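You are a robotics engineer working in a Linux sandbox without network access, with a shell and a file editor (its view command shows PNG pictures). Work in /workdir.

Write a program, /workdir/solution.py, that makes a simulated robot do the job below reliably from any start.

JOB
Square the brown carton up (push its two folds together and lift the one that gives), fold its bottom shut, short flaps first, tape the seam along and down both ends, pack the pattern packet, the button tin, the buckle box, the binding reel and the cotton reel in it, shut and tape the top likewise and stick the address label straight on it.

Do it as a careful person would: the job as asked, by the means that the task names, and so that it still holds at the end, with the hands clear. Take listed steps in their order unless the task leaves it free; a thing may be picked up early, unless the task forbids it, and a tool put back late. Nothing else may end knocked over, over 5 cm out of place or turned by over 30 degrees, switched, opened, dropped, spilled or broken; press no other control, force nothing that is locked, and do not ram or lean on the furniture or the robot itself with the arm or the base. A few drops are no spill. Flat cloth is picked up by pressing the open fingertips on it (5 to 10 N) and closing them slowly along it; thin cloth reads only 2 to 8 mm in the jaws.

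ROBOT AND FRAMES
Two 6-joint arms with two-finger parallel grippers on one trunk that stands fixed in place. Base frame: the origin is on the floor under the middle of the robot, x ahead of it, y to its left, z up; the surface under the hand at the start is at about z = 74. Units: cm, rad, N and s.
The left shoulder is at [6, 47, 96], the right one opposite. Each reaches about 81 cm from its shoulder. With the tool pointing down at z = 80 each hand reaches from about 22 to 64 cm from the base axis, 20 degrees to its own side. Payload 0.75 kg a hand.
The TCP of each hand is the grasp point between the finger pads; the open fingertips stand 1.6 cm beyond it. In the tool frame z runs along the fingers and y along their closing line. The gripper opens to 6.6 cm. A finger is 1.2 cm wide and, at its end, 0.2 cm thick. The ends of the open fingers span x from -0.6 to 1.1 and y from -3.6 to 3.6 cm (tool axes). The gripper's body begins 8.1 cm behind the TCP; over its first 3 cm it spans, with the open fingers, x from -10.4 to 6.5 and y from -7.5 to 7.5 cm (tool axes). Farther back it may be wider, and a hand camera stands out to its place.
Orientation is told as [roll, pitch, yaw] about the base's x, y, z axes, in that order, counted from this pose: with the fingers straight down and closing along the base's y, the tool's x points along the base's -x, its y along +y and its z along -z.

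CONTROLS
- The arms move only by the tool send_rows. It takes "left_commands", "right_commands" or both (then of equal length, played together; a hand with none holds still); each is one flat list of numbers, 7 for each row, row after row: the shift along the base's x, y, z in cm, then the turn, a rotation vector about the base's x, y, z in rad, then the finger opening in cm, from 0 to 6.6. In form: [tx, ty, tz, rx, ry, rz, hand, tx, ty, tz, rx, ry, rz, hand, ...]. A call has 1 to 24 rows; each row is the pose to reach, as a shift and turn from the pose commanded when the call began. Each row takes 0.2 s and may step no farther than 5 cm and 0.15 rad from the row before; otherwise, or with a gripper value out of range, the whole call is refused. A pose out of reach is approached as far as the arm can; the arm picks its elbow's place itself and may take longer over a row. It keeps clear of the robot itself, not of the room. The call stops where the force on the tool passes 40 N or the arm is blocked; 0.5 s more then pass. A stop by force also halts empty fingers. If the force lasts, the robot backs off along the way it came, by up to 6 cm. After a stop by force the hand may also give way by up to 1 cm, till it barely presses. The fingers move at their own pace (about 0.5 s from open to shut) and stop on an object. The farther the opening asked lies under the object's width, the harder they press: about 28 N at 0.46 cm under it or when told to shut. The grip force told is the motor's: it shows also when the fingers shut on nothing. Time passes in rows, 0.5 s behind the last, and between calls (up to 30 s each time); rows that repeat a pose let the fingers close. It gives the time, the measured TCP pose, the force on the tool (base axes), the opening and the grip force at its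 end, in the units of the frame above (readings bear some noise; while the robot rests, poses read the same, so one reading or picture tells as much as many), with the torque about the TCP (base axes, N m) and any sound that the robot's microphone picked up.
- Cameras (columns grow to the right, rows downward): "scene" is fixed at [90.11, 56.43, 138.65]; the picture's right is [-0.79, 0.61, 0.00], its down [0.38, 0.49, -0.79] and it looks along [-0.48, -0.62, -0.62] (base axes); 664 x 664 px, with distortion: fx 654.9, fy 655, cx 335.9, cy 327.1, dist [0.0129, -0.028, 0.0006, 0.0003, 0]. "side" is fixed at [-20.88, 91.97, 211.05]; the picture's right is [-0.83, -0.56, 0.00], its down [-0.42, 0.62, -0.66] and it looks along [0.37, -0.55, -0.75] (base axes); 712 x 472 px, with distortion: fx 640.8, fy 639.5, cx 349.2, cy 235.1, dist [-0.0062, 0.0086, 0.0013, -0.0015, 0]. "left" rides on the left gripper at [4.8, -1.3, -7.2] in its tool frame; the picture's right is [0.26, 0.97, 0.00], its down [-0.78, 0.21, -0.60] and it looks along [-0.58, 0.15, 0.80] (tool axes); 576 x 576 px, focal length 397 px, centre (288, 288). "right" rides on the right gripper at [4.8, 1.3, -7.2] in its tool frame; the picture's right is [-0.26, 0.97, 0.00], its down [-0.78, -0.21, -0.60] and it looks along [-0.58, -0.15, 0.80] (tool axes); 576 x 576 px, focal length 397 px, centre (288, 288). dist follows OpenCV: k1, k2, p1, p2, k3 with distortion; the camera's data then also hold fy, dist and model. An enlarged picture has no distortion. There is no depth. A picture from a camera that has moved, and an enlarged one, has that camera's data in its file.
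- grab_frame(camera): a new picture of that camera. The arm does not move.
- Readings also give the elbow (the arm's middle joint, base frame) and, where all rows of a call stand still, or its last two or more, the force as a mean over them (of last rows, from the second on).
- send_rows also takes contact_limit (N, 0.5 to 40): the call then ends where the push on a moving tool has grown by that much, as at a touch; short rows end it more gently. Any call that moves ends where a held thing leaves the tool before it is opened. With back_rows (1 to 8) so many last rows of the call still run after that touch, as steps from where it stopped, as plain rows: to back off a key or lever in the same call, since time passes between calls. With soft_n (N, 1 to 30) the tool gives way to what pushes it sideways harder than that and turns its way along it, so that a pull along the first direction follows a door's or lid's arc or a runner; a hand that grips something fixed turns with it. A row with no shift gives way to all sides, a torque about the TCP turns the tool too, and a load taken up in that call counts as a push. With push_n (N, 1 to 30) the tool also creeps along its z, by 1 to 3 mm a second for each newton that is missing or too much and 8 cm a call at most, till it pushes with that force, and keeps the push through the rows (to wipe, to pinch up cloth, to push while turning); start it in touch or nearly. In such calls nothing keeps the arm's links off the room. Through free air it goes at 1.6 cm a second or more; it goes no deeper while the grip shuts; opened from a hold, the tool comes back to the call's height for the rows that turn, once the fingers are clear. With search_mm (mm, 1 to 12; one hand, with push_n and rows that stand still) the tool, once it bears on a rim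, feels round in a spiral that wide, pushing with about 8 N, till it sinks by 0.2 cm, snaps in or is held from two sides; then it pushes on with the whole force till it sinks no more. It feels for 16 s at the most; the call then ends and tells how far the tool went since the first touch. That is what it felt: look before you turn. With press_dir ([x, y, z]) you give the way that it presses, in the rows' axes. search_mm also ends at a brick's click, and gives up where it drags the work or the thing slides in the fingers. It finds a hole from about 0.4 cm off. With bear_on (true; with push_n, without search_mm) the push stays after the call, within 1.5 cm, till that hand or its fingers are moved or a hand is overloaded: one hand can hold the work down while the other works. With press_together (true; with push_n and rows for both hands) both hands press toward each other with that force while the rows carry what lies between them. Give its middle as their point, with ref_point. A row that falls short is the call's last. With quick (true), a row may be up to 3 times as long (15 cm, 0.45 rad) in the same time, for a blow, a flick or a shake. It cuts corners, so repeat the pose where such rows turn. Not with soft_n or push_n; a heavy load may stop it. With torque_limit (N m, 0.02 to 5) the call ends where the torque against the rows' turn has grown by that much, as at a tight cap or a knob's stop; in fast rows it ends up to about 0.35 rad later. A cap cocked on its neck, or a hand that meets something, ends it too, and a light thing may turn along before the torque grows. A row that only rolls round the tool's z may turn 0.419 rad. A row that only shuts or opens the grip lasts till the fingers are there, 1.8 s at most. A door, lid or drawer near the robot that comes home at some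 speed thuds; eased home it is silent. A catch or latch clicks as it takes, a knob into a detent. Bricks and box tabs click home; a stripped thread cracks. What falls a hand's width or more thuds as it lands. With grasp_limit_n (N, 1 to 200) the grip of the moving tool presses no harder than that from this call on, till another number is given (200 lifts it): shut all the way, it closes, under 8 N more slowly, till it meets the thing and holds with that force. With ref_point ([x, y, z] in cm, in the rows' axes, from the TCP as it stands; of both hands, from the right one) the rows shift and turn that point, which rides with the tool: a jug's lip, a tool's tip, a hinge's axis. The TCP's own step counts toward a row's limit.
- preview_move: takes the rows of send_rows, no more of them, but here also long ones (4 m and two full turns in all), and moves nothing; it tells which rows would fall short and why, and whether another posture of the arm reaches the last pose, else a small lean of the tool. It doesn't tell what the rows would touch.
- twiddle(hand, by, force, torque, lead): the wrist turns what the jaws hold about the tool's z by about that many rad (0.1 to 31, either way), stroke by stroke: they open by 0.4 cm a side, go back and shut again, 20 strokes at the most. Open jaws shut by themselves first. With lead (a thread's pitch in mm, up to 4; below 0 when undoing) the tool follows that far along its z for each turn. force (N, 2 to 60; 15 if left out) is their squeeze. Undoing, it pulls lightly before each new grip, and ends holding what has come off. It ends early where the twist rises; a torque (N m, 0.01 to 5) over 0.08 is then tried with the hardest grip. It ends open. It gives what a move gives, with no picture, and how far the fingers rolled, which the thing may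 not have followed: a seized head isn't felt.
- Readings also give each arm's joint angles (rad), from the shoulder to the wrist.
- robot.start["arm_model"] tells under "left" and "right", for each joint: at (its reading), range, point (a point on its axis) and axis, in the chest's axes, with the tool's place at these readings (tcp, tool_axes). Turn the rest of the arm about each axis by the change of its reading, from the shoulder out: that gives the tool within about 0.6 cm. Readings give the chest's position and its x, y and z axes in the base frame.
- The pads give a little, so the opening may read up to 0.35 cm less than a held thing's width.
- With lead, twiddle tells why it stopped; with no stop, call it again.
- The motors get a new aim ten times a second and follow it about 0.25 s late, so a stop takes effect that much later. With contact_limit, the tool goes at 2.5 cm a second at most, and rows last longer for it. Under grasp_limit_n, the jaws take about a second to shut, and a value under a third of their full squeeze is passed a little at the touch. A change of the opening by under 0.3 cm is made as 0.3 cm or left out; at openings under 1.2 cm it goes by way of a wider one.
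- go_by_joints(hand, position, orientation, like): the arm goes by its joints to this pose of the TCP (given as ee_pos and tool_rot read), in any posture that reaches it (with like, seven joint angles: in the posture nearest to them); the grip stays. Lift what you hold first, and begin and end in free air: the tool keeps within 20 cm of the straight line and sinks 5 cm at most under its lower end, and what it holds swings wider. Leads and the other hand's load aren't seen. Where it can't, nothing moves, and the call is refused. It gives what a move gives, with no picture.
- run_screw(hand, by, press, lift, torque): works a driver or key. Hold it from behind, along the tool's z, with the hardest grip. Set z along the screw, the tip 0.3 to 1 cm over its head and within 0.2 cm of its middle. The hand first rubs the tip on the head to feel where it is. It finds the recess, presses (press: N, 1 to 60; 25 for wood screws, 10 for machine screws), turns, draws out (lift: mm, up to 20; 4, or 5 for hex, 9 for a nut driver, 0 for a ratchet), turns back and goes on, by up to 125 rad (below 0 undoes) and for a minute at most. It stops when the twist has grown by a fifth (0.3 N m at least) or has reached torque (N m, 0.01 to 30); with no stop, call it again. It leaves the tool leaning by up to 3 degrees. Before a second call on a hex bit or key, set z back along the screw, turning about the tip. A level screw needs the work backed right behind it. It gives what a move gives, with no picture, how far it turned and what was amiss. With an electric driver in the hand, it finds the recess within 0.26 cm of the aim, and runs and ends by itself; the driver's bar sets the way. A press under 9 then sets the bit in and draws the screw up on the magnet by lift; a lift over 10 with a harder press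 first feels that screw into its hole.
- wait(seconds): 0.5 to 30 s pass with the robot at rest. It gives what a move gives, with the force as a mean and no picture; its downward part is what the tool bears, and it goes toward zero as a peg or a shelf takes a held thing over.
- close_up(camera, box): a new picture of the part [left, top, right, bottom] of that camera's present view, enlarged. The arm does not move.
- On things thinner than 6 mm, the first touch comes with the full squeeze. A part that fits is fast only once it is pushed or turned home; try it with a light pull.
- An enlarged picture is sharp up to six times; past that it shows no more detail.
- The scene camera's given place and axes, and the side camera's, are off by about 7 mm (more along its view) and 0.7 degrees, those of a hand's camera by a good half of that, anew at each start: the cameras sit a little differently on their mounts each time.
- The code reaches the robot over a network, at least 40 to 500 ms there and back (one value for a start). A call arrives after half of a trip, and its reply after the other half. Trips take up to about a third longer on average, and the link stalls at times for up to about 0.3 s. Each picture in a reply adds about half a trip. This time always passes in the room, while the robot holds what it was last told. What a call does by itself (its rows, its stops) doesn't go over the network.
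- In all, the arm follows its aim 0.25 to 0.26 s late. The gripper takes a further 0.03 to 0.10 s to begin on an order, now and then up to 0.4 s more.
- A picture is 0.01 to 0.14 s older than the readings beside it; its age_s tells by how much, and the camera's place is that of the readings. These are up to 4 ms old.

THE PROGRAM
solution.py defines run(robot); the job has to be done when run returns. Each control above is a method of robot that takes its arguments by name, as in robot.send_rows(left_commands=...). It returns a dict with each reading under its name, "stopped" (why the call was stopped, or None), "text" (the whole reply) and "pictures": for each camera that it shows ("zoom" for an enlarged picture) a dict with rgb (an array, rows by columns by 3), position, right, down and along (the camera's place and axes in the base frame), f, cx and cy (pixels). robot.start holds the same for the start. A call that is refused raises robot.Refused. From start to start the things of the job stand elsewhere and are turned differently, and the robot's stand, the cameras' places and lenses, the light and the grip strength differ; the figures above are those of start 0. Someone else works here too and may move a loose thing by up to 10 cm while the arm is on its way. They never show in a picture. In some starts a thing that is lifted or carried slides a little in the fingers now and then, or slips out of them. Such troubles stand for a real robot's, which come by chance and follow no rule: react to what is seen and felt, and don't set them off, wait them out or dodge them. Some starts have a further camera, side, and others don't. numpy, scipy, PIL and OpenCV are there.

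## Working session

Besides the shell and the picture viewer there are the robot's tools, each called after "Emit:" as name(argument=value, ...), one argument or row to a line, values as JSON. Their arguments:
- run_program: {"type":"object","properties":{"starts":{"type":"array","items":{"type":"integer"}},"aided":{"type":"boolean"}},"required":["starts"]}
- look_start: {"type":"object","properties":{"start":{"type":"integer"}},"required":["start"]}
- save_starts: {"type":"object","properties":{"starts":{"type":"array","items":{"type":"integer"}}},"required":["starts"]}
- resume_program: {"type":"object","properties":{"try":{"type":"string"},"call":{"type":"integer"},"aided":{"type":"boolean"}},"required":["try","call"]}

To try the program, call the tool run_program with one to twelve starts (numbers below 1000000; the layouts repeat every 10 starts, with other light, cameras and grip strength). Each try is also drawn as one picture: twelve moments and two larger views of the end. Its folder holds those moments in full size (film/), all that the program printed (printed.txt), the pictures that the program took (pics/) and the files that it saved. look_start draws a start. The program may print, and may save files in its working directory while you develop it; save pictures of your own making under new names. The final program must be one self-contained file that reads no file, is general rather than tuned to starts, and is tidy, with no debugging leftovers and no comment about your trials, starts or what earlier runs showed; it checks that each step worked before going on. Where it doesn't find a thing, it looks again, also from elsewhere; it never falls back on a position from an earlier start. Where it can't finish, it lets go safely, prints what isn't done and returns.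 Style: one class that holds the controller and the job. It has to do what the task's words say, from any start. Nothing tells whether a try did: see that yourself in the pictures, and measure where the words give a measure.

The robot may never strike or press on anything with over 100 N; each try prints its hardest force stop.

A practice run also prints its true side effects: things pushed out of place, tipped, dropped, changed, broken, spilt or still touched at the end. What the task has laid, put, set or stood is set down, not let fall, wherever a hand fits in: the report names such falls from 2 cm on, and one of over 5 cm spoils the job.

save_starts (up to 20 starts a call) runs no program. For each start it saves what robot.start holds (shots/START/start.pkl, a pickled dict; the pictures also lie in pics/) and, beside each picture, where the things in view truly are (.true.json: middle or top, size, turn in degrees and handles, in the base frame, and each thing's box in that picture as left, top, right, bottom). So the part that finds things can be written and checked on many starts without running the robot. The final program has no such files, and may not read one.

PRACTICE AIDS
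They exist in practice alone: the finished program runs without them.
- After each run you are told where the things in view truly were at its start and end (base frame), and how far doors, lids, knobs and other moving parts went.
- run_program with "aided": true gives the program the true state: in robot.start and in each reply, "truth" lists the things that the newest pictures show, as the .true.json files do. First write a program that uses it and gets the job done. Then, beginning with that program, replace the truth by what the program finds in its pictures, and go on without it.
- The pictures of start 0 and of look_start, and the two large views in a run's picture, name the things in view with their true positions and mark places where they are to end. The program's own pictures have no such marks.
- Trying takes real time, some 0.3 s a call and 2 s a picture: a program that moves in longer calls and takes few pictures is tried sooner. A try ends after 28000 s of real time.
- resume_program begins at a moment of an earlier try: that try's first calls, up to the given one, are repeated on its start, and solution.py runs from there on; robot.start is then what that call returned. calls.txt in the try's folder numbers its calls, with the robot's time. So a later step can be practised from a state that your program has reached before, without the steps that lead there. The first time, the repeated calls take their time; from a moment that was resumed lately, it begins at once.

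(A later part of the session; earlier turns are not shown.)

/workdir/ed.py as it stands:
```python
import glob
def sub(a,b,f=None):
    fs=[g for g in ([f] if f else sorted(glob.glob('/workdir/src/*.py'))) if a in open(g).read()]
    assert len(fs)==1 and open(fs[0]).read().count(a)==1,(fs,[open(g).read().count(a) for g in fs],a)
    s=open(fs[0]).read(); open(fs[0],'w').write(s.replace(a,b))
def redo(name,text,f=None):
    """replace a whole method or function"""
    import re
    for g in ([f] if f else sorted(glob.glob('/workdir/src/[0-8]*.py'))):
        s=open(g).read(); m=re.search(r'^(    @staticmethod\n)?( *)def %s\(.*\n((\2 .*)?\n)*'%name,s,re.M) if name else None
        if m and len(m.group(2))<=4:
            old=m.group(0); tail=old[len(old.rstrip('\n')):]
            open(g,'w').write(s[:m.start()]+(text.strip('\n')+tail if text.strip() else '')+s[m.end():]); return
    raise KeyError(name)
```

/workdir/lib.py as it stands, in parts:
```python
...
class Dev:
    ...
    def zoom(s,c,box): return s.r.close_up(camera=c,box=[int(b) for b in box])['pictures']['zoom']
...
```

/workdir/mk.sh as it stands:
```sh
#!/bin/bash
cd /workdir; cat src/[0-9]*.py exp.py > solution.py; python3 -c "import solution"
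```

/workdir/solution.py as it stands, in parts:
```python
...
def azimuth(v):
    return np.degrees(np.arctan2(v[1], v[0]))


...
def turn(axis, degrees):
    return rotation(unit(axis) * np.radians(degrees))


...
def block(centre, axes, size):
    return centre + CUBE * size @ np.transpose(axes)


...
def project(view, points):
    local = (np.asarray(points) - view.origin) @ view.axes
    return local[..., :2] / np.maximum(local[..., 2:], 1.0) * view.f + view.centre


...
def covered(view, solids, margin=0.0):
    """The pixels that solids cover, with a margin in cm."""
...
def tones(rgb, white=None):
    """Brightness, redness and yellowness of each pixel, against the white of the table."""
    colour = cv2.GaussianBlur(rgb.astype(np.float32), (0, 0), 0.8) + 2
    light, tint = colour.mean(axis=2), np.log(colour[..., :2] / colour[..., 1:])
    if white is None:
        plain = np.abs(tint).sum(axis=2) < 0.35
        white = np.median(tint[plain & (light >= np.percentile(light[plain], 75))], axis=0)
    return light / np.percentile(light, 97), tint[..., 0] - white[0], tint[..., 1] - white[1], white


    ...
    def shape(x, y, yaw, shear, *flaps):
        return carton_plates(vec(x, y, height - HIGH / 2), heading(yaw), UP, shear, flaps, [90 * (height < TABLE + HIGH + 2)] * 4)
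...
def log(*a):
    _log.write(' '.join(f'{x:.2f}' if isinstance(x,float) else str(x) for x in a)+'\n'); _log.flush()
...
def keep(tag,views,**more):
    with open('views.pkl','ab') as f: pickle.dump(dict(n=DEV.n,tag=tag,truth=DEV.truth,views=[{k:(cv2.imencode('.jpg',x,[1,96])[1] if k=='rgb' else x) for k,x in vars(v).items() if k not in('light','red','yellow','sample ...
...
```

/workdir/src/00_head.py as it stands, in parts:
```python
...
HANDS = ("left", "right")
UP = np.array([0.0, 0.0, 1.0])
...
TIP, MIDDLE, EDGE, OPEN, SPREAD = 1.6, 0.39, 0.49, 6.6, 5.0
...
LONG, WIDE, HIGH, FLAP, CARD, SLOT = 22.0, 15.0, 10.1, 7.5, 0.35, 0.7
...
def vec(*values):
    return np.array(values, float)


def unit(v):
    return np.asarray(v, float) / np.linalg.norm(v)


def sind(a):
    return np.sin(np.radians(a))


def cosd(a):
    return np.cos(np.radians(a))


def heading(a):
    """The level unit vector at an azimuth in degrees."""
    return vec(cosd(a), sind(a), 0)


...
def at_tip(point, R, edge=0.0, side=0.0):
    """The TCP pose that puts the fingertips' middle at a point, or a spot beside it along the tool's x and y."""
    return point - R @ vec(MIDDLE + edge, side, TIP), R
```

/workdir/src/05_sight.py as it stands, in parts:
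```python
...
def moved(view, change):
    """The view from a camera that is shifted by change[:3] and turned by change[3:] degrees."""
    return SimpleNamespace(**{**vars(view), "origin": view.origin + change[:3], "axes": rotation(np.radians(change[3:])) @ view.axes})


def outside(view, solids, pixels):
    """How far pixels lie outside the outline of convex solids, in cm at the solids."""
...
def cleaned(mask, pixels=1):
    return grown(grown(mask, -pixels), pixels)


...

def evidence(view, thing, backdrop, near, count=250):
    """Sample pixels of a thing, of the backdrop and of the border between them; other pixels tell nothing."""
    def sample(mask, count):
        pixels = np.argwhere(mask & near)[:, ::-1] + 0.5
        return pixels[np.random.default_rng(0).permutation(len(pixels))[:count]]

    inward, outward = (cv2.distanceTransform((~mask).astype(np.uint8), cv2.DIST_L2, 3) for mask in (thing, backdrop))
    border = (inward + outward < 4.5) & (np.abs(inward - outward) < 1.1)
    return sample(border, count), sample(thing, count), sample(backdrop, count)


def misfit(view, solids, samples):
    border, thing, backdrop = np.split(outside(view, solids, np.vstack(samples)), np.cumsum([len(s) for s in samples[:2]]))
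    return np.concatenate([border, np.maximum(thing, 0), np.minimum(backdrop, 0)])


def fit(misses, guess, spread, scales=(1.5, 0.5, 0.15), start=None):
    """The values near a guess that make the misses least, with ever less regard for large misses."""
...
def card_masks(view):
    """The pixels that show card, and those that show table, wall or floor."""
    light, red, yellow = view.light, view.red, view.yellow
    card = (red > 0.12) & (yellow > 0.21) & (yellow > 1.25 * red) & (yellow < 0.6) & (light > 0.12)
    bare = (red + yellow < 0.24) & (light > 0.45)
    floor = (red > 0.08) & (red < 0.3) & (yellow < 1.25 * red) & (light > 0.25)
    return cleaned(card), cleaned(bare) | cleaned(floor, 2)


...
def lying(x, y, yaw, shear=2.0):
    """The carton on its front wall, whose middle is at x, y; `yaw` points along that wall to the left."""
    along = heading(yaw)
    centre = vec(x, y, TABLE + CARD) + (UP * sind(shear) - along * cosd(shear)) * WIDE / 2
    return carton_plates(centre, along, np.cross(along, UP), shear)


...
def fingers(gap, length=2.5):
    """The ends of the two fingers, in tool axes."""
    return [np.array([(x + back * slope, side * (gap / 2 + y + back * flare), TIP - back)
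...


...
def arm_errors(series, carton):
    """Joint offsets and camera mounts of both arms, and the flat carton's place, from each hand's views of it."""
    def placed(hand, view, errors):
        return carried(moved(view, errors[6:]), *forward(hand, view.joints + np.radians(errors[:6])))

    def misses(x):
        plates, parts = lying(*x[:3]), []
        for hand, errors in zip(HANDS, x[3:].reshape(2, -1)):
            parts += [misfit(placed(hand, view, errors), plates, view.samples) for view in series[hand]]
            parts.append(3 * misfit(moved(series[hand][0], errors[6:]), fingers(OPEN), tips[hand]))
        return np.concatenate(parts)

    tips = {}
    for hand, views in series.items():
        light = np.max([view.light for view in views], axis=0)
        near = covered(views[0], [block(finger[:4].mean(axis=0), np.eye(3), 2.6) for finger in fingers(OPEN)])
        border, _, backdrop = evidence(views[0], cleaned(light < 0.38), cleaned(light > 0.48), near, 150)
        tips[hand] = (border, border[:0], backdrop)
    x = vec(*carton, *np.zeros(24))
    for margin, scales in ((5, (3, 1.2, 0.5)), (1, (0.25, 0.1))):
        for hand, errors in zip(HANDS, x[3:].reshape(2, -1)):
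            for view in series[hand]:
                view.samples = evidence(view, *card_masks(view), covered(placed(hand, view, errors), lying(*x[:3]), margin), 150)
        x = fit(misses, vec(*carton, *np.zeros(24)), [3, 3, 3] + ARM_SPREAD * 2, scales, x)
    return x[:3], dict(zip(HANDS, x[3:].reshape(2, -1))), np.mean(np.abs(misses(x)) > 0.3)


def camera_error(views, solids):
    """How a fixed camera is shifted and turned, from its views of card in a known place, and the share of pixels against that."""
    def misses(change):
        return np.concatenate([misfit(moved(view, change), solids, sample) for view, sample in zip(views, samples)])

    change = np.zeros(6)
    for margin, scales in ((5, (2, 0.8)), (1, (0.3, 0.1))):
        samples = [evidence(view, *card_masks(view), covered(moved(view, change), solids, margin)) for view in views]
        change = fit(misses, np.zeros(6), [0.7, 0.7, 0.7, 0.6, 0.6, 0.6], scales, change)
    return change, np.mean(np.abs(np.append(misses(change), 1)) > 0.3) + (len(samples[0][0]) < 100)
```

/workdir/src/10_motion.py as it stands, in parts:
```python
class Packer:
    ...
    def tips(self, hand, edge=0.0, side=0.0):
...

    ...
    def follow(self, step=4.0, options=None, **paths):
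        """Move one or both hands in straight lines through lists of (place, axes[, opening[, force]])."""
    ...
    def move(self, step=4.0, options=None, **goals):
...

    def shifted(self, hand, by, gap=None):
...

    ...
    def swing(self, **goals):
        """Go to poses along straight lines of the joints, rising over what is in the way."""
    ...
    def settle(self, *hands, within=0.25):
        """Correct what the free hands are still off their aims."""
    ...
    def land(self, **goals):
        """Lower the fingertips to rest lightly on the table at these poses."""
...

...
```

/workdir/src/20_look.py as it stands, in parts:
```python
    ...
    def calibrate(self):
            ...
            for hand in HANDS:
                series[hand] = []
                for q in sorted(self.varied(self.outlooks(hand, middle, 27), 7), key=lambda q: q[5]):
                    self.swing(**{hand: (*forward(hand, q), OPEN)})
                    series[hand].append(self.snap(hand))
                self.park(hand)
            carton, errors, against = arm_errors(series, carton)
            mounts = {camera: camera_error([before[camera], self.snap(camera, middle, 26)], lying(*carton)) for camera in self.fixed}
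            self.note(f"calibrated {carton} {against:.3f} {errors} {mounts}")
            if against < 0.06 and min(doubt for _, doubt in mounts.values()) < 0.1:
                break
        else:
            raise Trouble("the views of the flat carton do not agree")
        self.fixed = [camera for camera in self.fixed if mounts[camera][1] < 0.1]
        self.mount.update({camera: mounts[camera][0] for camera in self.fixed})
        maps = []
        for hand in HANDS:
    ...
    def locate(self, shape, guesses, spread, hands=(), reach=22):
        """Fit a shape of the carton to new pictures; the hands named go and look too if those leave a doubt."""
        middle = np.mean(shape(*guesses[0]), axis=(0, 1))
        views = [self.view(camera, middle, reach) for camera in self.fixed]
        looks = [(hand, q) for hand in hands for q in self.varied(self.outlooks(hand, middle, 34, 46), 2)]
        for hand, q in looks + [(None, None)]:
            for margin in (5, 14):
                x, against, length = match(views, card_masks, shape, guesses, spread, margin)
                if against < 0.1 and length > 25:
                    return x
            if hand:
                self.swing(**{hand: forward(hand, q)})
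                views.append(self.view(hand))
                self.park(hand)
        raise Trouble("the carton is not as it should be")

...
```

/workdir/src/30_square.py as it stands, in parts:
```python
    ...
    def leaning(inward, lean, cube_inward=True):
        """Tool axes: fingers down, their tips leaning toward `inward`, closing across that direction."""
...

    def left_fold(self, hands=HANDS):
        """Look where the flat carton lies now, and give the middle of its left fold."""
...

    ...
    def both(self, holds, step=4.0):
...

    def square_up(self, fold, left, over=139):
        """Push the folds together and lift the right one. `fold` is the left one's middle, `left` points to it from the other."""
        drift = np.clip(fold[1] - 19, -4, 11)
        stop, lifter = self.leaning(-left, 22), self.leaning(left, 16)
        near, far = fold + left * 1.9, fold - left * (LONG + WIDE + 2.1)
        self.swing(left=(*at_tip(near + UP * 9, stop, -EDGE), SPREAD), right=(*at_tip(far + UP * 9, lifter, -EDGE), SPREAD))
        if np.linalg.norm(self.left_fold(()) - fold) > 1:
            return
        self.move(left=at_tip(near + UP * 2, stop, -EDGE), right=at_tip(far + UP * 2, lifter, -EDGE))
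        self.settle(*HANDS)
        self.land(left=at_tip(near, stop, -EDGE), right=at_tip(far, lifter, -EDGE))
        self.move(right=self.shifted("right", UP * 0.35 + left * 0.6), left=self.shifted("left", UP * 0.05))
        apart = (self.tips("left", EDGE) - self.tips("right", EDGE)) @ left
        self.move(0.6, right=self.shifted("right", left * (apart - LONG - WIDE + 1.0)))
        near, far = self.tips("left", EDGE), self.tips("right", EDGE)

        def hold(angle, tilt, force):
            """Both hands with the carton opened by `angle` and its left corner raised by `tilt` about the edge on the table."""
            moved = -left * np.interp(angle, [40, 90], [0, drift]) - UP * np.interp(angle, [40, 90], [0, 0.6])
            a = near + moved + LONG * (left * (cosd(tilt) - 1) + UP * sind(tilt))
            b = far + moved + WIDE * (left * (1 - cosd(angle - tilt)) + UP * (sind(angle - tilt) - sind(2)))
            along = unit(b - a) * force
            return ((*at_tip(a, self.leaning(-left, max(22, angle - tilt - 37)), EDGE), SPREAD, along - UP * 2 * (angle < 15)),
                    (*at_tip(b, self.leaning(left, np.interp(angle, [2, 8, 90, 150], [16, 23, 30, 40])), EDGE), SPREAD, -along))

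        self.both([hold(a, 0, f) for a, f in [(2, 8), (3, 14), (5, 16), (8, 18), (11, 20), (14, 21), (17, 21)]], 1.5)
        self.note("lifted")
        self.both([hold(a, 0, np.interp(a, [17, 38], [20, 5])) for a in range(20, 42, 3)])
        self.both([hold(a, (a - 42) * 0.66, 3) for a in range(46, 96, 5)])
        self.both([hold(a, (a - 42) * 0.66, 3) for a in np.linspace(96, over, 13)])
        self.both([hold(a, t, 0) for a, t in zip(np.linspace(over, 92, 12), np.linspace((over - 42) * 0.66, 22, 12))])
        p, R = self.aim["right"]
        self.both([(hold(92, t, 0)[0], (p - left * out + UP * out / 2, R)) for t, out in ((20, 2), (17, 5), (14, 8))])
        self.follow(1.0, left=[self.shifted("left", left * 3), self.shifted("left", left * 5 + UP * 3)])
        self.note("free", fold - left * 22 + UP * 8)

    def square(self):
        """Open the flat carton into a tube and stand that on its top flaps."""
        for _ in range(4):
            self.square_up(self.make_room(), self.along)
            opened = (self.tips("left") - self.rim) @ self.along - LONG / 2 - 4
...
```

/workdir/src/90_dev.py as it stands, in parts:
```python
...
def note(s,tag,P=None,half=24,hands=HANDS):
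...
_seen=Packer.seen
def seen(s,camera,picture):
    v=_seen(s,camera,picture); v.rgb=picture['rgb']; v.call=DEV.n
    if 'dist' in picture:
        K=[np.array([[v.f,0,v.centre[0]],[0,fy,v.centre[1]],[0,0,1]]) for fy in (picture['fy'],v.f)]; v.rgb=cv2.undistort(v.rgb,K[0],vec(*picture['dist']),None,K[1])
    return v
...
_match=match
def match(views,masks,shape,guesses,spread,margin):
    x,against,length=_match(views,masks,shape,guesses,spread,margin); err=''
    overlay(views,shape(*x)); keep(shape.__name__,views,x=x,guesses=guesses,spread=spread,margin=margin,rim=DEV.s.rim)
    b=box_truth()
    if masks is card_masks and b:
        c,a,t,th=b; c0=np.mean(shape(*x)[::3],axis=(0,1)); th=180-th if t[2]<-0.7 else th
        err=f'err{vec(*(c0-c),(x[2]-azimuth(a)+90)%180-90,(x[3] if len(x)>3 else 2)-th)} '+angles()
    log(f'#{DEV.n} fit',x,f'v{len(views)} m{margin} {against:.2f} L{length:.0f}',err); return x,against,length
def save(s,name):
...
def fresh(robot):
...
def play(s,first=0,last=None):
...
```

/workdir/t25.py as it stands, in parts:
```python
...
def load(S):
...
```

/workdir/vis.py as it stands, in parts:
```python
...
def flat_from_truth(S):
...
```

View /workdir/v/m.png

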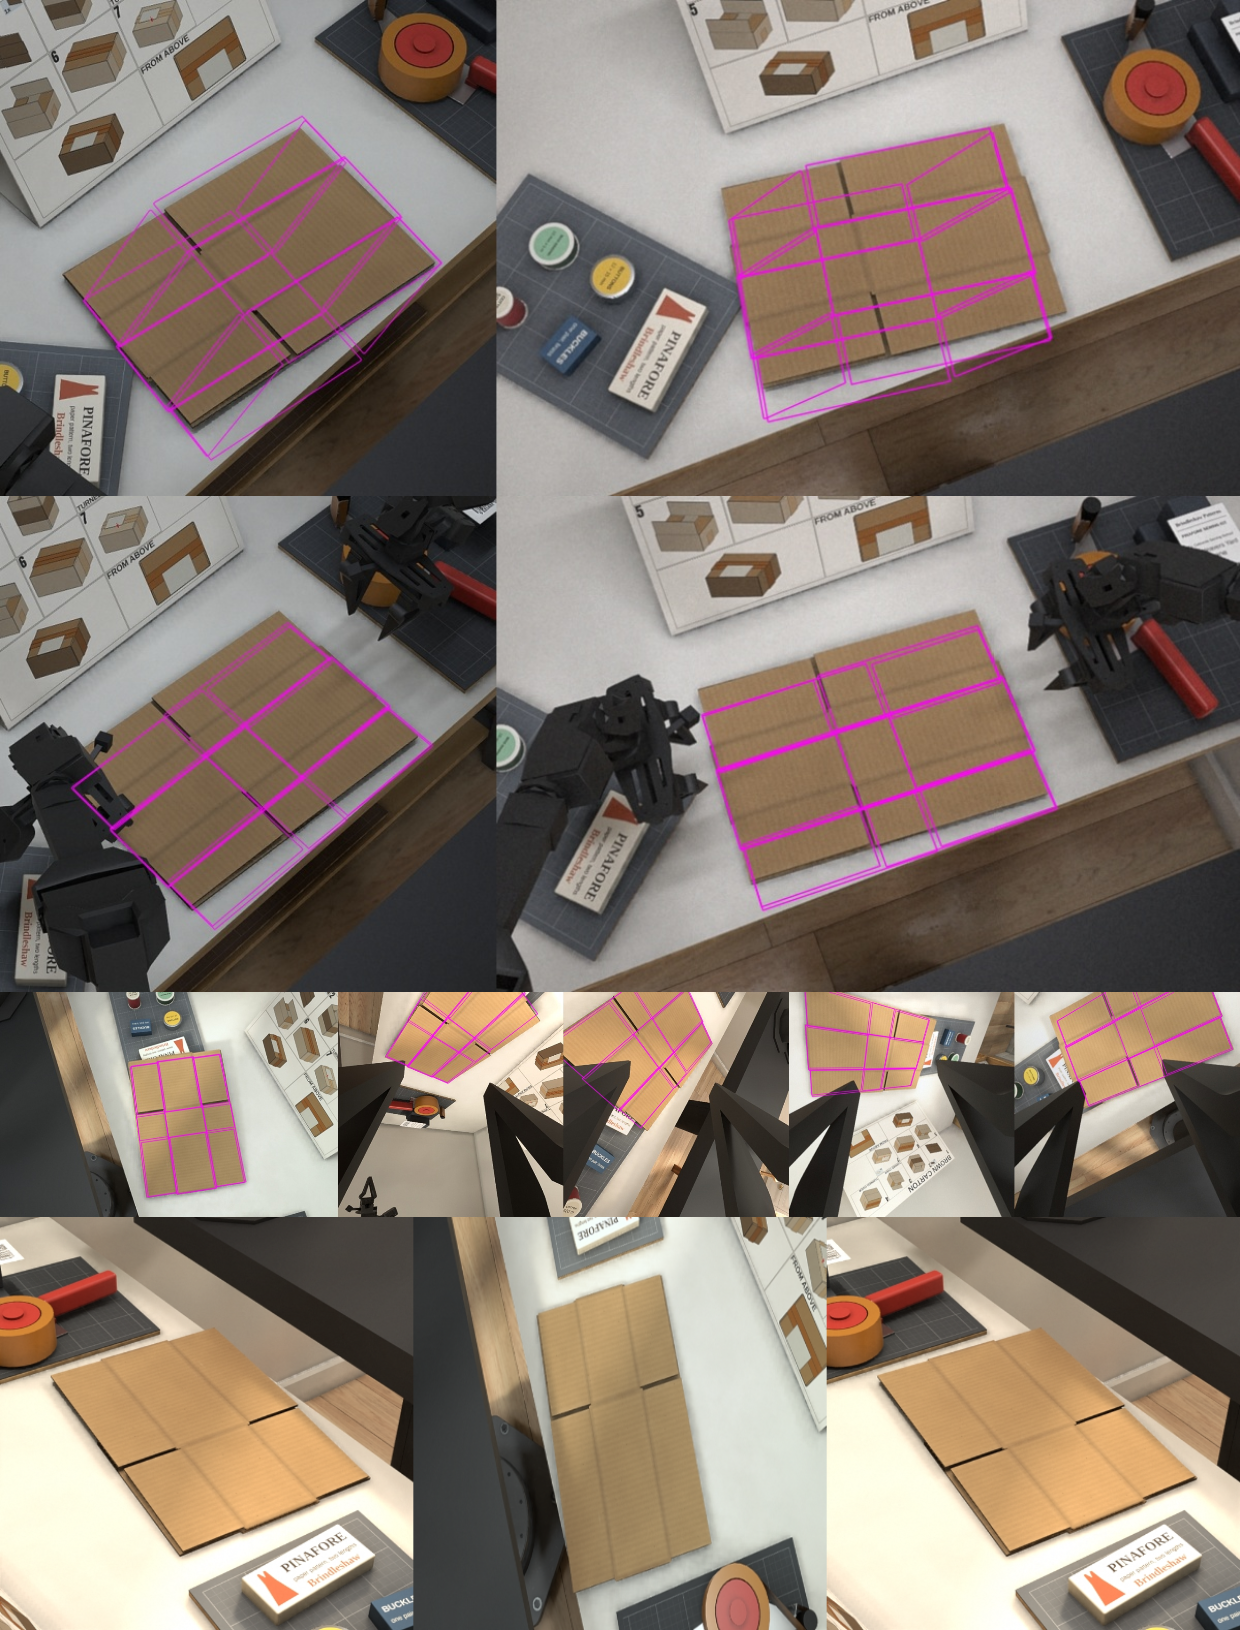

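```bash
cd /workdir && sed -n 1,40p t30.py | cut -c1-200; sed -n 1,200p vis.py | grep -n "def " ; cat > t37.py <<'EOF'
import solution as m, numpy as np, pickle, glob, cv2, os
from vis import flat_from_truth
from types import SimpleNamespace as N
np.set_printoptions(precision=2,suppress=True,linewidth=200)
rows=[]
for d in sorted(glob.glob('shots/*/start.pkl'),key=lambda f:int(f.split('/')[1])):
    S=int(d.split('/')[1]); st=pickle.load(open(d,'rb')); c,al,T=flat_from_truth(S%10); o=f'{S:4d}'
    for cam in ('scene','side','left','right'):
        if cam not in st['pictures']: o+=' | -'; continue
        p=st['pictures'][cam]; rgb=p['rgb']; v=N(origin=np.array(p['position']),axes=np.transpose([p['right'],p['down'],p['along']]),f=p['f'],centre=np.array([p['cx'],p['cy']]),light=rgb[...,0])
        col=cv2.GaussianBlur(rgb.astype(np.float32),(0,0),0.8)+2; li=col.mean(2); ti=np.log(col[...,:2]/col[...,1:])
        w=m.tones(rgb)[3]
        plain=(np.abs(ti).sum(2)<0.4)&(col.max(2)<245); w2=np.median(ti[plain&(li>=np.percentile(li[plain],75))],0)
        mk=m.covered(v,[m.block(c,m.turn(m.UP,m.azimuth(al)),(28,16,0.1))])&(ti.sum(2)>0.25+w2.sum())&(li>40)
        if mk.sum()<50: o+=' | none'; continue
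        ct=np.median(ti[mk],0); o+=f' | {np.percentile(li,97):3.0f} {np.median(li[mk]):3.0f} {ct-w} {ct-w2}'.replace('0.','.')
    print(o)
EOF
python3 t37.py
```

```text
from vis import *
np.set_printoptions(precision=2,suppress=True,linewidth=220)
ST={}
def starts():
    for S in sorted(int(d.split('/')[-1]) for d in glob.glob('shots/*')):
        st=pickle.load(open(f'shots/{S}/start.pkl','rb')); V={}; U=flat_from_truth(S%10)[2]
        for c in ('scene','side'):
            v=mkview(st['pictures'][c]); T=json.load(open(glob.glob(f'shots/{S}/pics/*{c}.true.json')[0]))['things']
            x=tcam.truecam(st['pictures'][c],T,v.rgb.shape[1::-1],(0.7,.012))[0]; V[c]=moved(v,np.r_[x[:3],np.degrees(x[3:])]); V[c].seen={t['name'] for t in T if 'box' in t}
        L=U['address label']; R=turn(UP,L['yaw']+91); U['red tape gun']=dict(centre=(vec(*L['centre'])+R@vec(-2.7,13,-4.6)).tolist(),yaw=L['yaw']+100)
        yield S,V,U
if __name__=='__main__':
  for S,V,U in starts():
    for c,v in V.items():
        def at(tag,n,off):
            t=U[n]; P=vec(*t['centre'])+np.array(off)@turn(UP,t['yaw']).T; uv=project(v,P).astype(int)
            if (uv<0).any() or (uv>=v.light.shape[::-1]).any() or (n not in v.seen and 'gun' not in n): return
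            x=np.median([a[uv[:,1],uv[:,0]] for a in(v.light,v.red,v.yellow)],1); ST.setdefault(tag,[]).append(x)
        ring=lambda r,z,c=(0,0):[(c[0]+r*cosd(a),c[1]+r*sind(a),z) for a in range(0,360,30)]
        at('tin top','button tin',ring(1.5,1.2)); at('tin rim','button tin',ring(2.5,1.2)); at('reel top','binding reel',ring(1.4,1.1)); at('reel rim','binding reel',ring(2.35,1.1))
        at('box','buckle box',ring(1.5,1.1)); at('cotton top','cotton reel',ring(1,2.5)); at('packet','pattern packet',[(x,y,1) for x in(-5,-2,2,5.5) for y in(-2.3,0,2.3)])
        at('board','button tin',ring(4,-1.2)); at('label','address label',ring(3,0)); at('roll','red tape gun',ring(4.6,2.4,(3.75,1))); at('hub','red tape gun',ring(2,2.6,(3.75,1))); at('handle','red 
        at('toolboard','red tape gun',[(x,-7,-2.9) for x in range(-14,-6)])
  for k,v in ST.items(): v=np.array(v); print(f'{k:11s}',len(v),*[np.percentile(v[:,i],[8,50,92]) for i in range(3)])
3:def mkview(pic,white=None):
11:def draw(view,solids,samples=None,masks=None,col=(255,0,255)):
19:def sheet(ims,cols,size,fn='v/m.png'):
25:def flat_from_truth(S):
   0 | 194 108 [.21 .3 ] [.21 .3 ] | 215 132 [.18 .28] [.18 .28] | 178 101 [.2  .29] [.2  .29] | 176  98 [.2 .3] [.2 .3]
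   1 | 214 129 [.18 .31] [.18 .31] | 218 130 [.18 .3 ] [.18 .3 ] | none | 198 114 [.19 .31] [.19 .31]
   2 | 214 125 [.19 .29] [.19 .29] | 213 116 [.19 .29] [.19 .29] | 177 102 [.2 .3] [.2 .3] | 203 107 [.2  .29] [.2  .29]
   3 | 185 108 [.21 .31] [.21 .31] | 188 103 [.21 .29] [.21 .29] | 154  83 [.21 .31] [.21 .31] | 170  97 [.2  .29] [.2  .29]
   4 | 238 149 [.19 .3 ] [.18 .3 ] | 231 143 [.19 .31] [.18 .3 ] | none | 248 157 [.22 .31] [.18 .3 ]
   5 | 243 141 [.2  .28] [.2  .28] | 205 110 [.2  .28] [.2  .28] | none | 191 103 [.2  .29] [.2  .29]
   6 | 206 119 [.2  .28] [.2  .28] | 216 130 [.2  .28] [.2  .28] | 197 119 [.2  .29] [.2  .29] | 167  93 [.21 .3 ] [.21 .3 ]
   7 | 203 101 [.21 .29] [.21 .29] | 209  94 [.21 .29] [.21 .29] | none | 165  91 [.22 .3 ] [.22 .3 ]
   8 | 213 121 [.19 .29] [.19 .29] | 218 120 [.2 .3] [.2 .3] | 221 130 [.19 .29] [.19 .29] | 229 125 [.2  .29] [.2  .29]
   9 | 207 118 [.19 .29] [.19 .29] | 235 123 [.2  .29] [.2  .29] | none | 221 119 [.2  .29] [.2  .29]
  13 | 235 135 [.18 .3 ] [.18 .3 ] | 198 114 [.18 .3 ] [.18 .3 ] | 216 123 [.19 .31] [.19 .31] | 216 125 [.18 .29] [.18 .29]
  15 | 238 135 [.19 .29] [.19 .29] | 243 142 [.18 .29] [.18 .29] | 228 146 [.17 .28] [.17 .28] | 257 140 [.19 .3 ] [.19 .29]
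  19 | 224 134 [.19 .31] [.19 .31] | 242 134 [.19 .3 ] [.18 .3 ] | 242 147 [.19 .31] [.18 .3 ] | 220 118 [.2  .32] [.2  .32]
  23 | 219 134 [.18 .29] [.18 .29] | 225 130 [.18 .29] [.18 .29] | none | 218 128 [.18 .29] [.18 .29]
  25 | 227 130 [.19 .3 ] [.18 .3 ] | 225 123 [.19 .3 ] [.19 .3 ] | none | 215 109 [.2  .31] [.2  .31]
  29 | 227 134 [.19 .31] [.19 .31] | 241 141 [.19 .31] [.18 .3 ] | 198 120 [.19 .31] [.19 .31] | 224 121 [.21 .31] [.2  .31]
  33 | 233 139 [.18 .31] [.18 .31] | 231 135 [.18 .31] [.18 .3 ] | none | 252 164 [.25 .38] [.18 .3 ]
  35 | 242 141 [.18 .29] [.18 .29] | 245 147 [.17 .29] [.17 .28] | 214 126 [.17 .29] [.17 .29] | 195 110 [.18 .29] [.18 .29]
  39 | 203 116 [.19 .3 ] [.19 .3 ] | 191  99 [.2 .3] [.2 .3] | none | 210 107 [.19 .29] [.19 .29]
  43 | 175 108 [.21 .3 ] [.21 .3 ] | 180 105 [.22 .3 ] [.22 .3 ] | none | 161  94 [.21 .3 ] [.21 .3 ]
  45 | 244 141 [.19 .3 ] [.18 .3 ] | 223 132 [.19 .3 ] [.19 .3 ] | 235 154 [.19 .3 ] [.18 .29] | 248 133 [.23 .32] [.2  .31]
  53 | 185 102 [.22 .3 ] [.22 .3 ] | 186 116 [.19 .29] [.19 .29] | none | 212 125 [.21 .28] [.2  .28]
  55 | 185 100 [.21 .3 ] [.21 .3 ] | 194 107 [.2 .3] [.2 .3] | 203 125 [.19 .31] [.19 .31] | 189 100 [.21 .3 ] [.21 .3 ]
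  63 | 219 131 [.18 .3 ] [.18 .3 ] | 226 134 [.18 .3 ] [.18 .3 ] | none | 229 132 [.19 .3 ] [.18 .3 ]
  65 | 224 132 [.18 .29] [.18 .29] | 217 143 [.17 .27] [.17 .27] | none | 207 112 [.2 .3] [.2 .3]
  73 | 219 124 [.2 .3] [.2 .3] | 191 112 [.19 .3 ] [.19 .3 ] | 211 110 [.21 .3 ] [.21 .3 ] | 213 121 [.19 .3 ] [.19 .3 ]
  83 | 188 107 [.2  .29] [.2  .29] | 205 114 [.2  .28] [.2  .28] | none | 257 157 [.17 .29] [.18 .27]
  93 | 191 109 [.21 .28] [.21 .28] | 193 111 [.21 .28] [.21 .28] | none | 166  92 [.21 .29] [.21 .29]
 103 | 187 103 [.2 .3] [.2 .3] | 181 105 [.19 .3 ] [.19 .3 ] | 202 109 [.2 .3] [.2 .3] | 179 100 [.2  .29] [.2  .29]
 113 | 223 133 [.19 .29] [.19 .29] | 202 119 [.19 .28] [.19 .28] | 199 118 [.19 .29] [.19 .29] | 216 130 [.18 .27] [.18 .27]
```

```bash
cd /workdir && python3 - <<'EOF'
from ed import *
sub("plain = np.abs(tint).sum(axis=2) < 0.35","plain = (np.abs(tint).sum(axis=2) < 0.4) & (colour.max(axis=2) < 245)")
EOF
./mk.sh; cat > vp.py <<'EOF'
import solution as m, numpy as np, pickle, cv2, glob, json
from types import SimpleNamespace as N
from PIL import Image
np.set_printoptions(precision=1,suppress=True,linewidth=200)
def load(run,keep=lambda r:True):
    d=f'runs/{run}'; f=open(d+'/views.pkl','rb'); out=[]
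    while True:
        try: r=pickle.load(f)
        except EOFError: return out
        if not keep(r): continue
        V=[]
        for v in r['views']:
            v=N(**v); v.rgb=cv2.imdecode(v.rgb,1)
            cam=getattr(v,'camera',None) or min((c for c in('scene','side') if c in r['white']),key=lambda c:np.linalg.norm(v.origin-json.load(open(f'{d}/pics/000_{c}.json'))['position'])) if not hasattr(v,'joints') else getattr(v,'camera',None)
            w=r['white'][cam] if hasattr(v,'camera') else m.tones(np.array(Image.open(f'{d}/pics/000_{cam}.png').convert('RGB')))[3] if cam else None
            v.light,v.red,v.yellow,_=m.tones(v.rgb,w); h=np.unpackbits(v.hidden)[:v.light.size].reshape(v.light.shape)>0
            v.light[h]=v.red[h]=v.yellow[h]=np.nan; V.append(v)
        r['views']=V; r['run']=run; out.append(r)
def paint(v,masks,solids=()):
    t,b=masks(v); im=v.rgb.astype(float); im[t]=im[t]*0.5+(0,127,0); im[b]=im[b]*0.5+(0,0,127); im=im.astype(np.uint8).copy()
    for so in solids: cv2.polylines(im,[cv2.convexHull((np.clip(m.project(v,so),-1e4,1e4)*8-4).round().astype(np.int32))],True,(255,0,255),1,cv2.LINE_AA,3)
    return im
def sheet(ims,cols,size,fn='v/m.png'):
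    T=[]
    for im in ims:
        k=size/max(im.shape[:2]); t=np.zeros((size,size,3),np.uint8); s=cv2.resize(im,None,fx=k,fy=k,interpolation=cv2.INTER_AREA)[:size,:size]; t[:s.shape[0],:s.shape[1]]=s; T.append(t)
    T+=[T[0]*0]*(-len(T)%cols); cv2.imwrite(fn,np.vstack([np.hstack(T[i:i+cols]) for i in range(0,len(T),cols)])[...,::-1])
EOF
python3 - <<'EOF'
from vp import *
ims=[]
for run,n in (('061_start101',89),('061_start102',107),('061_start100',75)):
    r=load(run,lambda r:r['n']==n)[0]; ims+=[paint(v,m.card_masks) for v in r['views'][:3]]
rgb=np.array(Image.open('runs/061_start100/pics/000_scene.png').convert('RGB')); w=m.tones(rgb)[3]; print(w*100)
rgb=np.array(Image.open(sorted(glob.glob('runs/061_start100/pics/*zoom.png'))[0]).convert('RGB')); v=N(rgb=rgb); v.light,v.red,v.yellow,_=m.tones(rgb,w); ims.append(paint(v,m.card_masks))
sheet(ims,4,330)
EOF
```

```text
[ 7.5 12. ]
```

View /workdir/v/m.png

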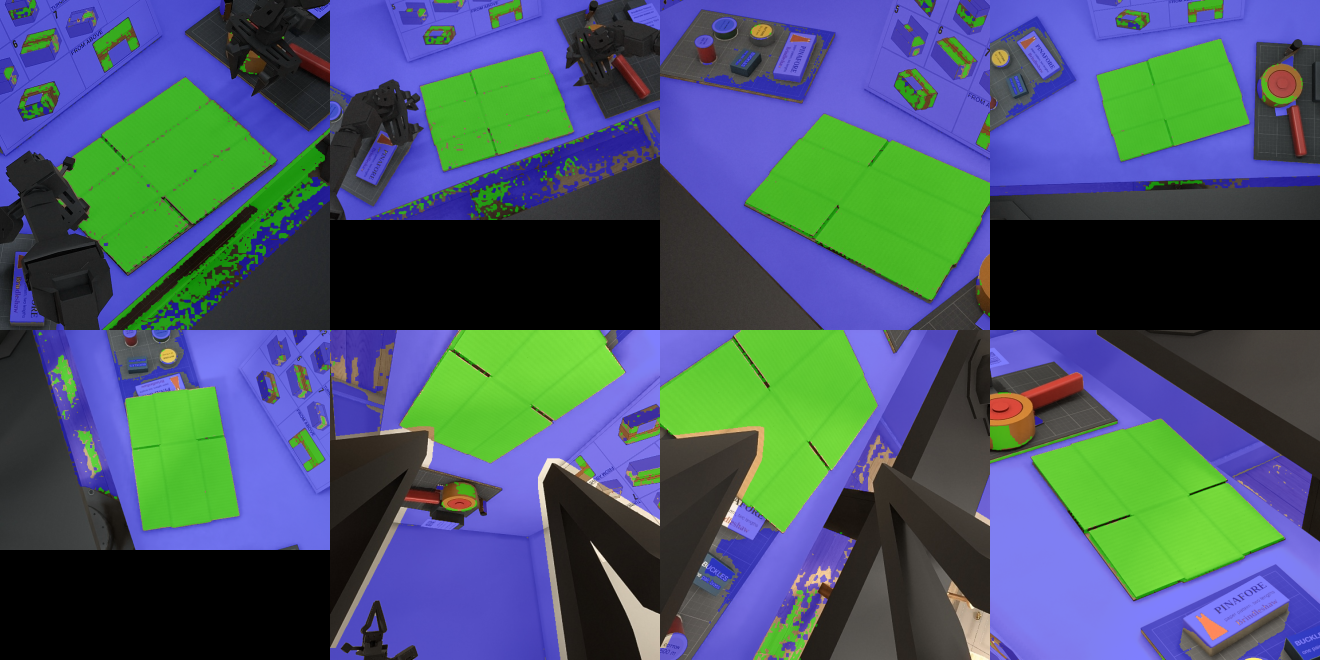

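```bash
cd /workdir && python3 - <<'EOF'
from ed import *
redo('evidence','''
def evidence(view, thing, backdrop, solids, margin, count=250):
    """Sample pixels of a thing, of the backdrop and of the border between them, within a margin of solids."""
    def away(mask):
        return np.minimum(cv2.distanceTransform((~mask).astype(np.uint8), cv2.DIST_L2, 3), 1e4)

    def sample(mask):
        pixels = np.argwhere(mask & (beyond < margin * view.f / np.linalg.norm(solids[0][0] - view.origin)))[:, ::-1] + 0.5
        return pixels[np.random.default_rng(0).permutation(len(pixels))[:count]]

    model = covered(view, solids)
    inward, outward, beyond = away(thing), away(backdrop), away(model) - away(~model)
    facing = np.sum(np.multiply(np.gradient(inward - outward), np.gradient(beyond)), axis=0) > 0
    return sample(facing & (inward + outward < 4.5) & (np.abs(inward - outward) < 1.1)), sample(thing), sample(backdrop)
''')
redo('match','''
def match(views, masks, shape, guesses, spread, margins):
    """Fit a shape to the outlines in views, from each guess and looking ever farther round it, until it fits.

    Gives its values, the share of pixels that speak against them and the length of outline that bears them out."""
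    def gather(x, margin, count=250):
        return [evidence(view, *mask, shape(*x), margin, count) for view, mask in zip(views, shown)]

    def misses(x):
        solids = shape(*x)
        return np.concatenate([misfit(view, solids, sample) for view, sample in zip(views, samples)])

    shown, fits, fine = [masks(view) for view in views], [], min(margins) / 2
    for margin in margins:
        for guess in guesses:
            samples = gather(guess, margin)
            x = fit(misses, guess, spread, (margin / 2, margin / 5))
            samples = gather(x, fine)
            x = fit(misses, guess, spread, (fine / 3, 0.12), x)
            samples, solids = gather(x, fine), shape(*x)
            length = sum((np.abs(outside(view, solids, border)) < 0.3).sum() * np.linalg.norm(solids[0][0] - view.origin) / view.f / 2
                         for view, (border, _, _) in zip(views, gather(x, 0.5, 3000)))
            fits.append((x, np.mean(np.abs(np.append(misses(x), 1)) > 0.4), length))
        best = max(fits, key=lambda result: result[2] * (1 - result[1]) ** 3)
        if best[1] < 0.04:
            break
    return best
''')
redo('covered','''
def covered(view, solids):
    """The pixels that solids cover."""
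    mask = np.zeros(view.light.shape, np.uint8)
    for solid in solids:
        if ((solid - view.origin) @ view.axes[:, 2]).min() > 1:
            cv2.fillConvexPoly(mask, cv2.convexHull(np.clip(project(view, solid), -1e4, 1e4).round().astype(np.int32)), 1)
    return mask > 0
''')
sub('''        near = covered(views[0], [block(finger[:4].mean(axis=0), np.eye(3), 2.6) for finger in fingers(OPEN)])
        border, _, backdrop = evidence(views[0], cleaned(light < 0.38), cleaned(light > 0.48), near, 150)''','''        border, _, backdrop = evidence(views[0], cleaned(light < 0.38), cleaned(light > 0.48), fingers(OPEN, 0.7), 0.9, 150)''')
sub("evidence(view, *card_masks(view), covered(placed(hand, view, errors), lying(*x[:3]), margin), 150)","evidence(placed(hand, view, errors), *card_masks(view), lying(*x[:3]), margin, 150)")
sub("evidence(view, *card_masks(view), covered(moved(view, change), solids, margin))","evidence(moved(view, change), *card_masks(view), solids, margin)")
sub("return cleaned(card), cleaned(bare) | cleaned(floor, 2)","return cleaned(card, 3), cleaned(bare) | cleaned(floor, 4)")
sub('''            for margin in (5, 14):
                x, against, length = match(views, card_masks, shape, guesses, spread, margin)
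                if against < 0.1 and length > 25:
                    return x
''','''            x, against, length = match(views, card_masks, shape, guesses, spread, (2.5, 6, 14))
            if against < 0.1 and length > 25:
                return x
''')
sub("v=_seen(s,camera,picture); v.rgb","v=_seen(s,camera,picture); v.camera=camera; v.rgb")
sub("f'v{len(views)} m{margin} {against","f'v{len(views)} {against")
EOF
./mk.sh; cat > t38.py <<'EOF'
from vp import *; import time
rng=np.random.default_rng(0)
for run,n in (('061_start101',43),('061_start101',64),('061_start101',89),('061_start102',53),('061_start102',107),('061_start100',46)):
    r=load(run,lambda r:r['n']==n)[0]; t=time.time(); x,a,L=m._match(r['views'],m.card_masks,m.lying,r['guesses'],r['spread'],(2.5,6,14)); o=f'{run} {n} {x} {a:.2f} {L:.0f} t{time.time()-t:.1f} |'
    for k in range(8):
        g=x[:3]+np.r_[(3+k)*m.heading(rng.uniform(0,360))[:2],rng.normal()*8]
        y,a,L=m._match(r['views'],m.card_masks,m.lying,[g],[4,4,10],(2.5,6,14)); o+=f' {np.abs(y-x[:3]).max():.1f}/{a:.2f}'
    print(o)
EOF
time python3 t38.py
```

```text
061_start101 43 [44.2  0.2 80.3] 0.01 104 t0.2 | 0.0/0.01 0.0/0.01 0.0/0.01 0.0/0.01 0.0/0.01 0.0/0.01 0.0/0.01 0.0/0.01
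061_start101 64 [46.6  8.6 83.4  0. ] 0.00 93 t0.9 | 0.6/0.01 0.6/0.01 0.6/0.01 0.6/0.01 0.5/0.01 0.6/0.01 0.6/0.01 0.5/0.01
061_start101 89 [46.   4.5 86.2] 0.00 95 t0.2 | 0.0/0.00 0.0/0.00 0.0/0.00 0.0/0.00 0.0/0.00 0.1/0.00 0.0/0.00 0.1/0.00
061_start102 53 [ 34.   12.1 100.1] 0.00 91 t0.2 | 0.0/0.00 0.0/0.00 0.0/0.00 0.0/0.00 0.0/0.00 0.0/0.00 0.0/0.00 0.1/0.00
061_start102 107 [ 40.6  10.7 105.2   2.1] 0.00 108 t0.8 | 0.0/0.00 0.0/0.00 0.0/0.00 0.0/0.00 0.0/0.00 0.0/0.00 0.0/0.00 0.0/0.00
061_start100 46 [40.5 -3.1 83.1] 0.00 62 t0.1 | 0.0/0.00 0.0/0.00 0.0/0.00 0.0/0.00 0.0/0.00 0.0/0.00 0.0/0.00 0.1/0.00
real	0m22.975s
user	0m22.723s
sys	0m0.412s
```

```bash
cd /workdir && python3 - <<'EOF'
from ed import *
redo('square_up','''
    def square_up(self, fold, left, over=139):
        """Push the folds together and lift the right one. `fold` is the left one's middle, `left` points to it from the other."""
        def hold(angle, tilt, force, back=0.0):
            """Both hands with the carton opened by `angle` and its left corner raised by `tilt` about the edge on the table."""
            shift = -left * np.interp(angle, [40, 90], [0, drift]) - UP * np.interp(angle, [40, 90], [0, 0.6])
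            a = near + shift + LONG * (left * (cosd(tilt) - 1) + UP * sind(tilt)) + left * back
            b = far + shift + WIDE * (left * (1 - cosd(angle - tilt)) + UP * (sind(angle - tilt) - sind(2))) - left * back
            along = unit(b - a) * force
            return ((*at_tip(a, self.leaning(-left, max(22, angle - tilt - 37)), EDGE), SPREAD, along - UP * 2 * (angle < 15 and force > 0)),
                    (*at_tip(b, self.leaning(left, np.interp(angle, [2, 8, 90, 150], [16, 23, 30, 40])), EDGE), SPREAD, -along))

        def apart():
            return np.linalg.norm(self.tips("left", EDGE) - self.tips("right", EDGE))

        drift = np.clip(fold[1] - 19, -4, 11)
        stop, lifter = self.leaning(-left, 22), self.leaning(left, 16)
        near, far = fold + left * 1.9, fold - left * (LONG + WIDE + 2.1)
        self.swing(left=(*at_tip(near + UP * 9, stop, -EDGE), SPREAD), right=(*at_tip(far + UP * 9, lifter, -EDGE), SPREAD))
        if np.linalg.norm(self.left_fold(()) - fold) > 1:
            return
        self.move(left=at_tip(near + UP * 2, stop, -EDGE), right=at_tip(far + UP * 2, lifter, -EDGE))
        self.settle(*HANDS)
        self.land(left=at_tip(near, stop, -EDGE), right=at_tip(far, lifter, -EDGE))
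        table = {h: self.tips(h, -EDGE)[2] for h in HANDS}
        # The carton only gives if the fingertips' leading edges meet the folds just where their two layers join.
        for hover in ((0.05, 0.48), (0.1, 0.62), (0.0, 0.35)):
            for _ in range(2):
                self.move(**{h: self.shifted(h, UP * (table[h] + dz - self.tips(h, -EDGE)[2])) for h, dz in zip(HANDS, hover)})
            self.move(0.6, right=self.shifted("right", left * (apart() - LONG - WIDE + 1.0)))
            near, far, flat = self.tips("left", EDGE), self.tips("right", EDGE), apart()
            self.both([hold(a, 0, f) for a, f in [(2, 8), (3, 14), (5, 16), (8, 18), (11, 20), (14, 21), (17, 21), (20, 18), (23, 16), (26, 14)]], 1.5)
            self.note(f"lifted {near[2] - table['left']:.2f} {far[2] - table['right']:.2f} {flat:.2f} {apart():.2f}")
            if apart() < flat - 0.55:
                break
            self.both([hold(14, 0, 14), hold(5, 0, 12), hold(2, 0, 6), hold(2, 0, 0), hold(2, 0, 0, 0.7)], 1.5)
        else:
            self.move(**{h: self.shifted(h, UP * 8) for h in HANDS})
            return
        self.both([hold(a, 0, np.interp(a, [17, 38], [20, 5])) for a in range(29, 42, 3)] + [hold(a, (a - 42) * 0.66, 3) for a in range(46, 96, 5)])
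        self.both([hold(a, (a - 42) * 0.66, 3) for a in np.linspace(96, over, 13)])
        self.note("over", fold - left * 22 + UP * 8)
        self.both([hold(a, t, 0) for a, t in zip(np.linspace(over, 92, 12), np.linspace((over - 42) * 0.66, 22, 12))])
        p, R = self.aim["right"]
        self.both([(hold(92, t, 0)[0], (p - left * out + UP * out / 2, R)) for t, out in ((20, 2), (17, 5), (14, 8))])
        self.follow(1.0, left=[self.shifted("left", left * 3), self.shifted("left", left * 5 + UP * 3)])
        self.note("free", fold - left * 22 + UP * 8)
''')
sub('''self.note(f"calibrated {carton} {against:.3f} {errors} {mounts}")''','''self.note(f"calibrated {carton} {against:.3f} {errors['left'][:6]} {errors['right'][:6]} {vec(*(100 * m[1] for m in mounts.values()))}")''')
EOF
cat > exp.py <<'EOF'
def run(robot):
    s=fresh(robot); play(s)
EOF
./mk.sh; python3 dry.py 0 r q | tail -5
```

```text
start 0
  call 81 fold_long:1016  HANDS 1.5 apart
  calls 82 time 209
```

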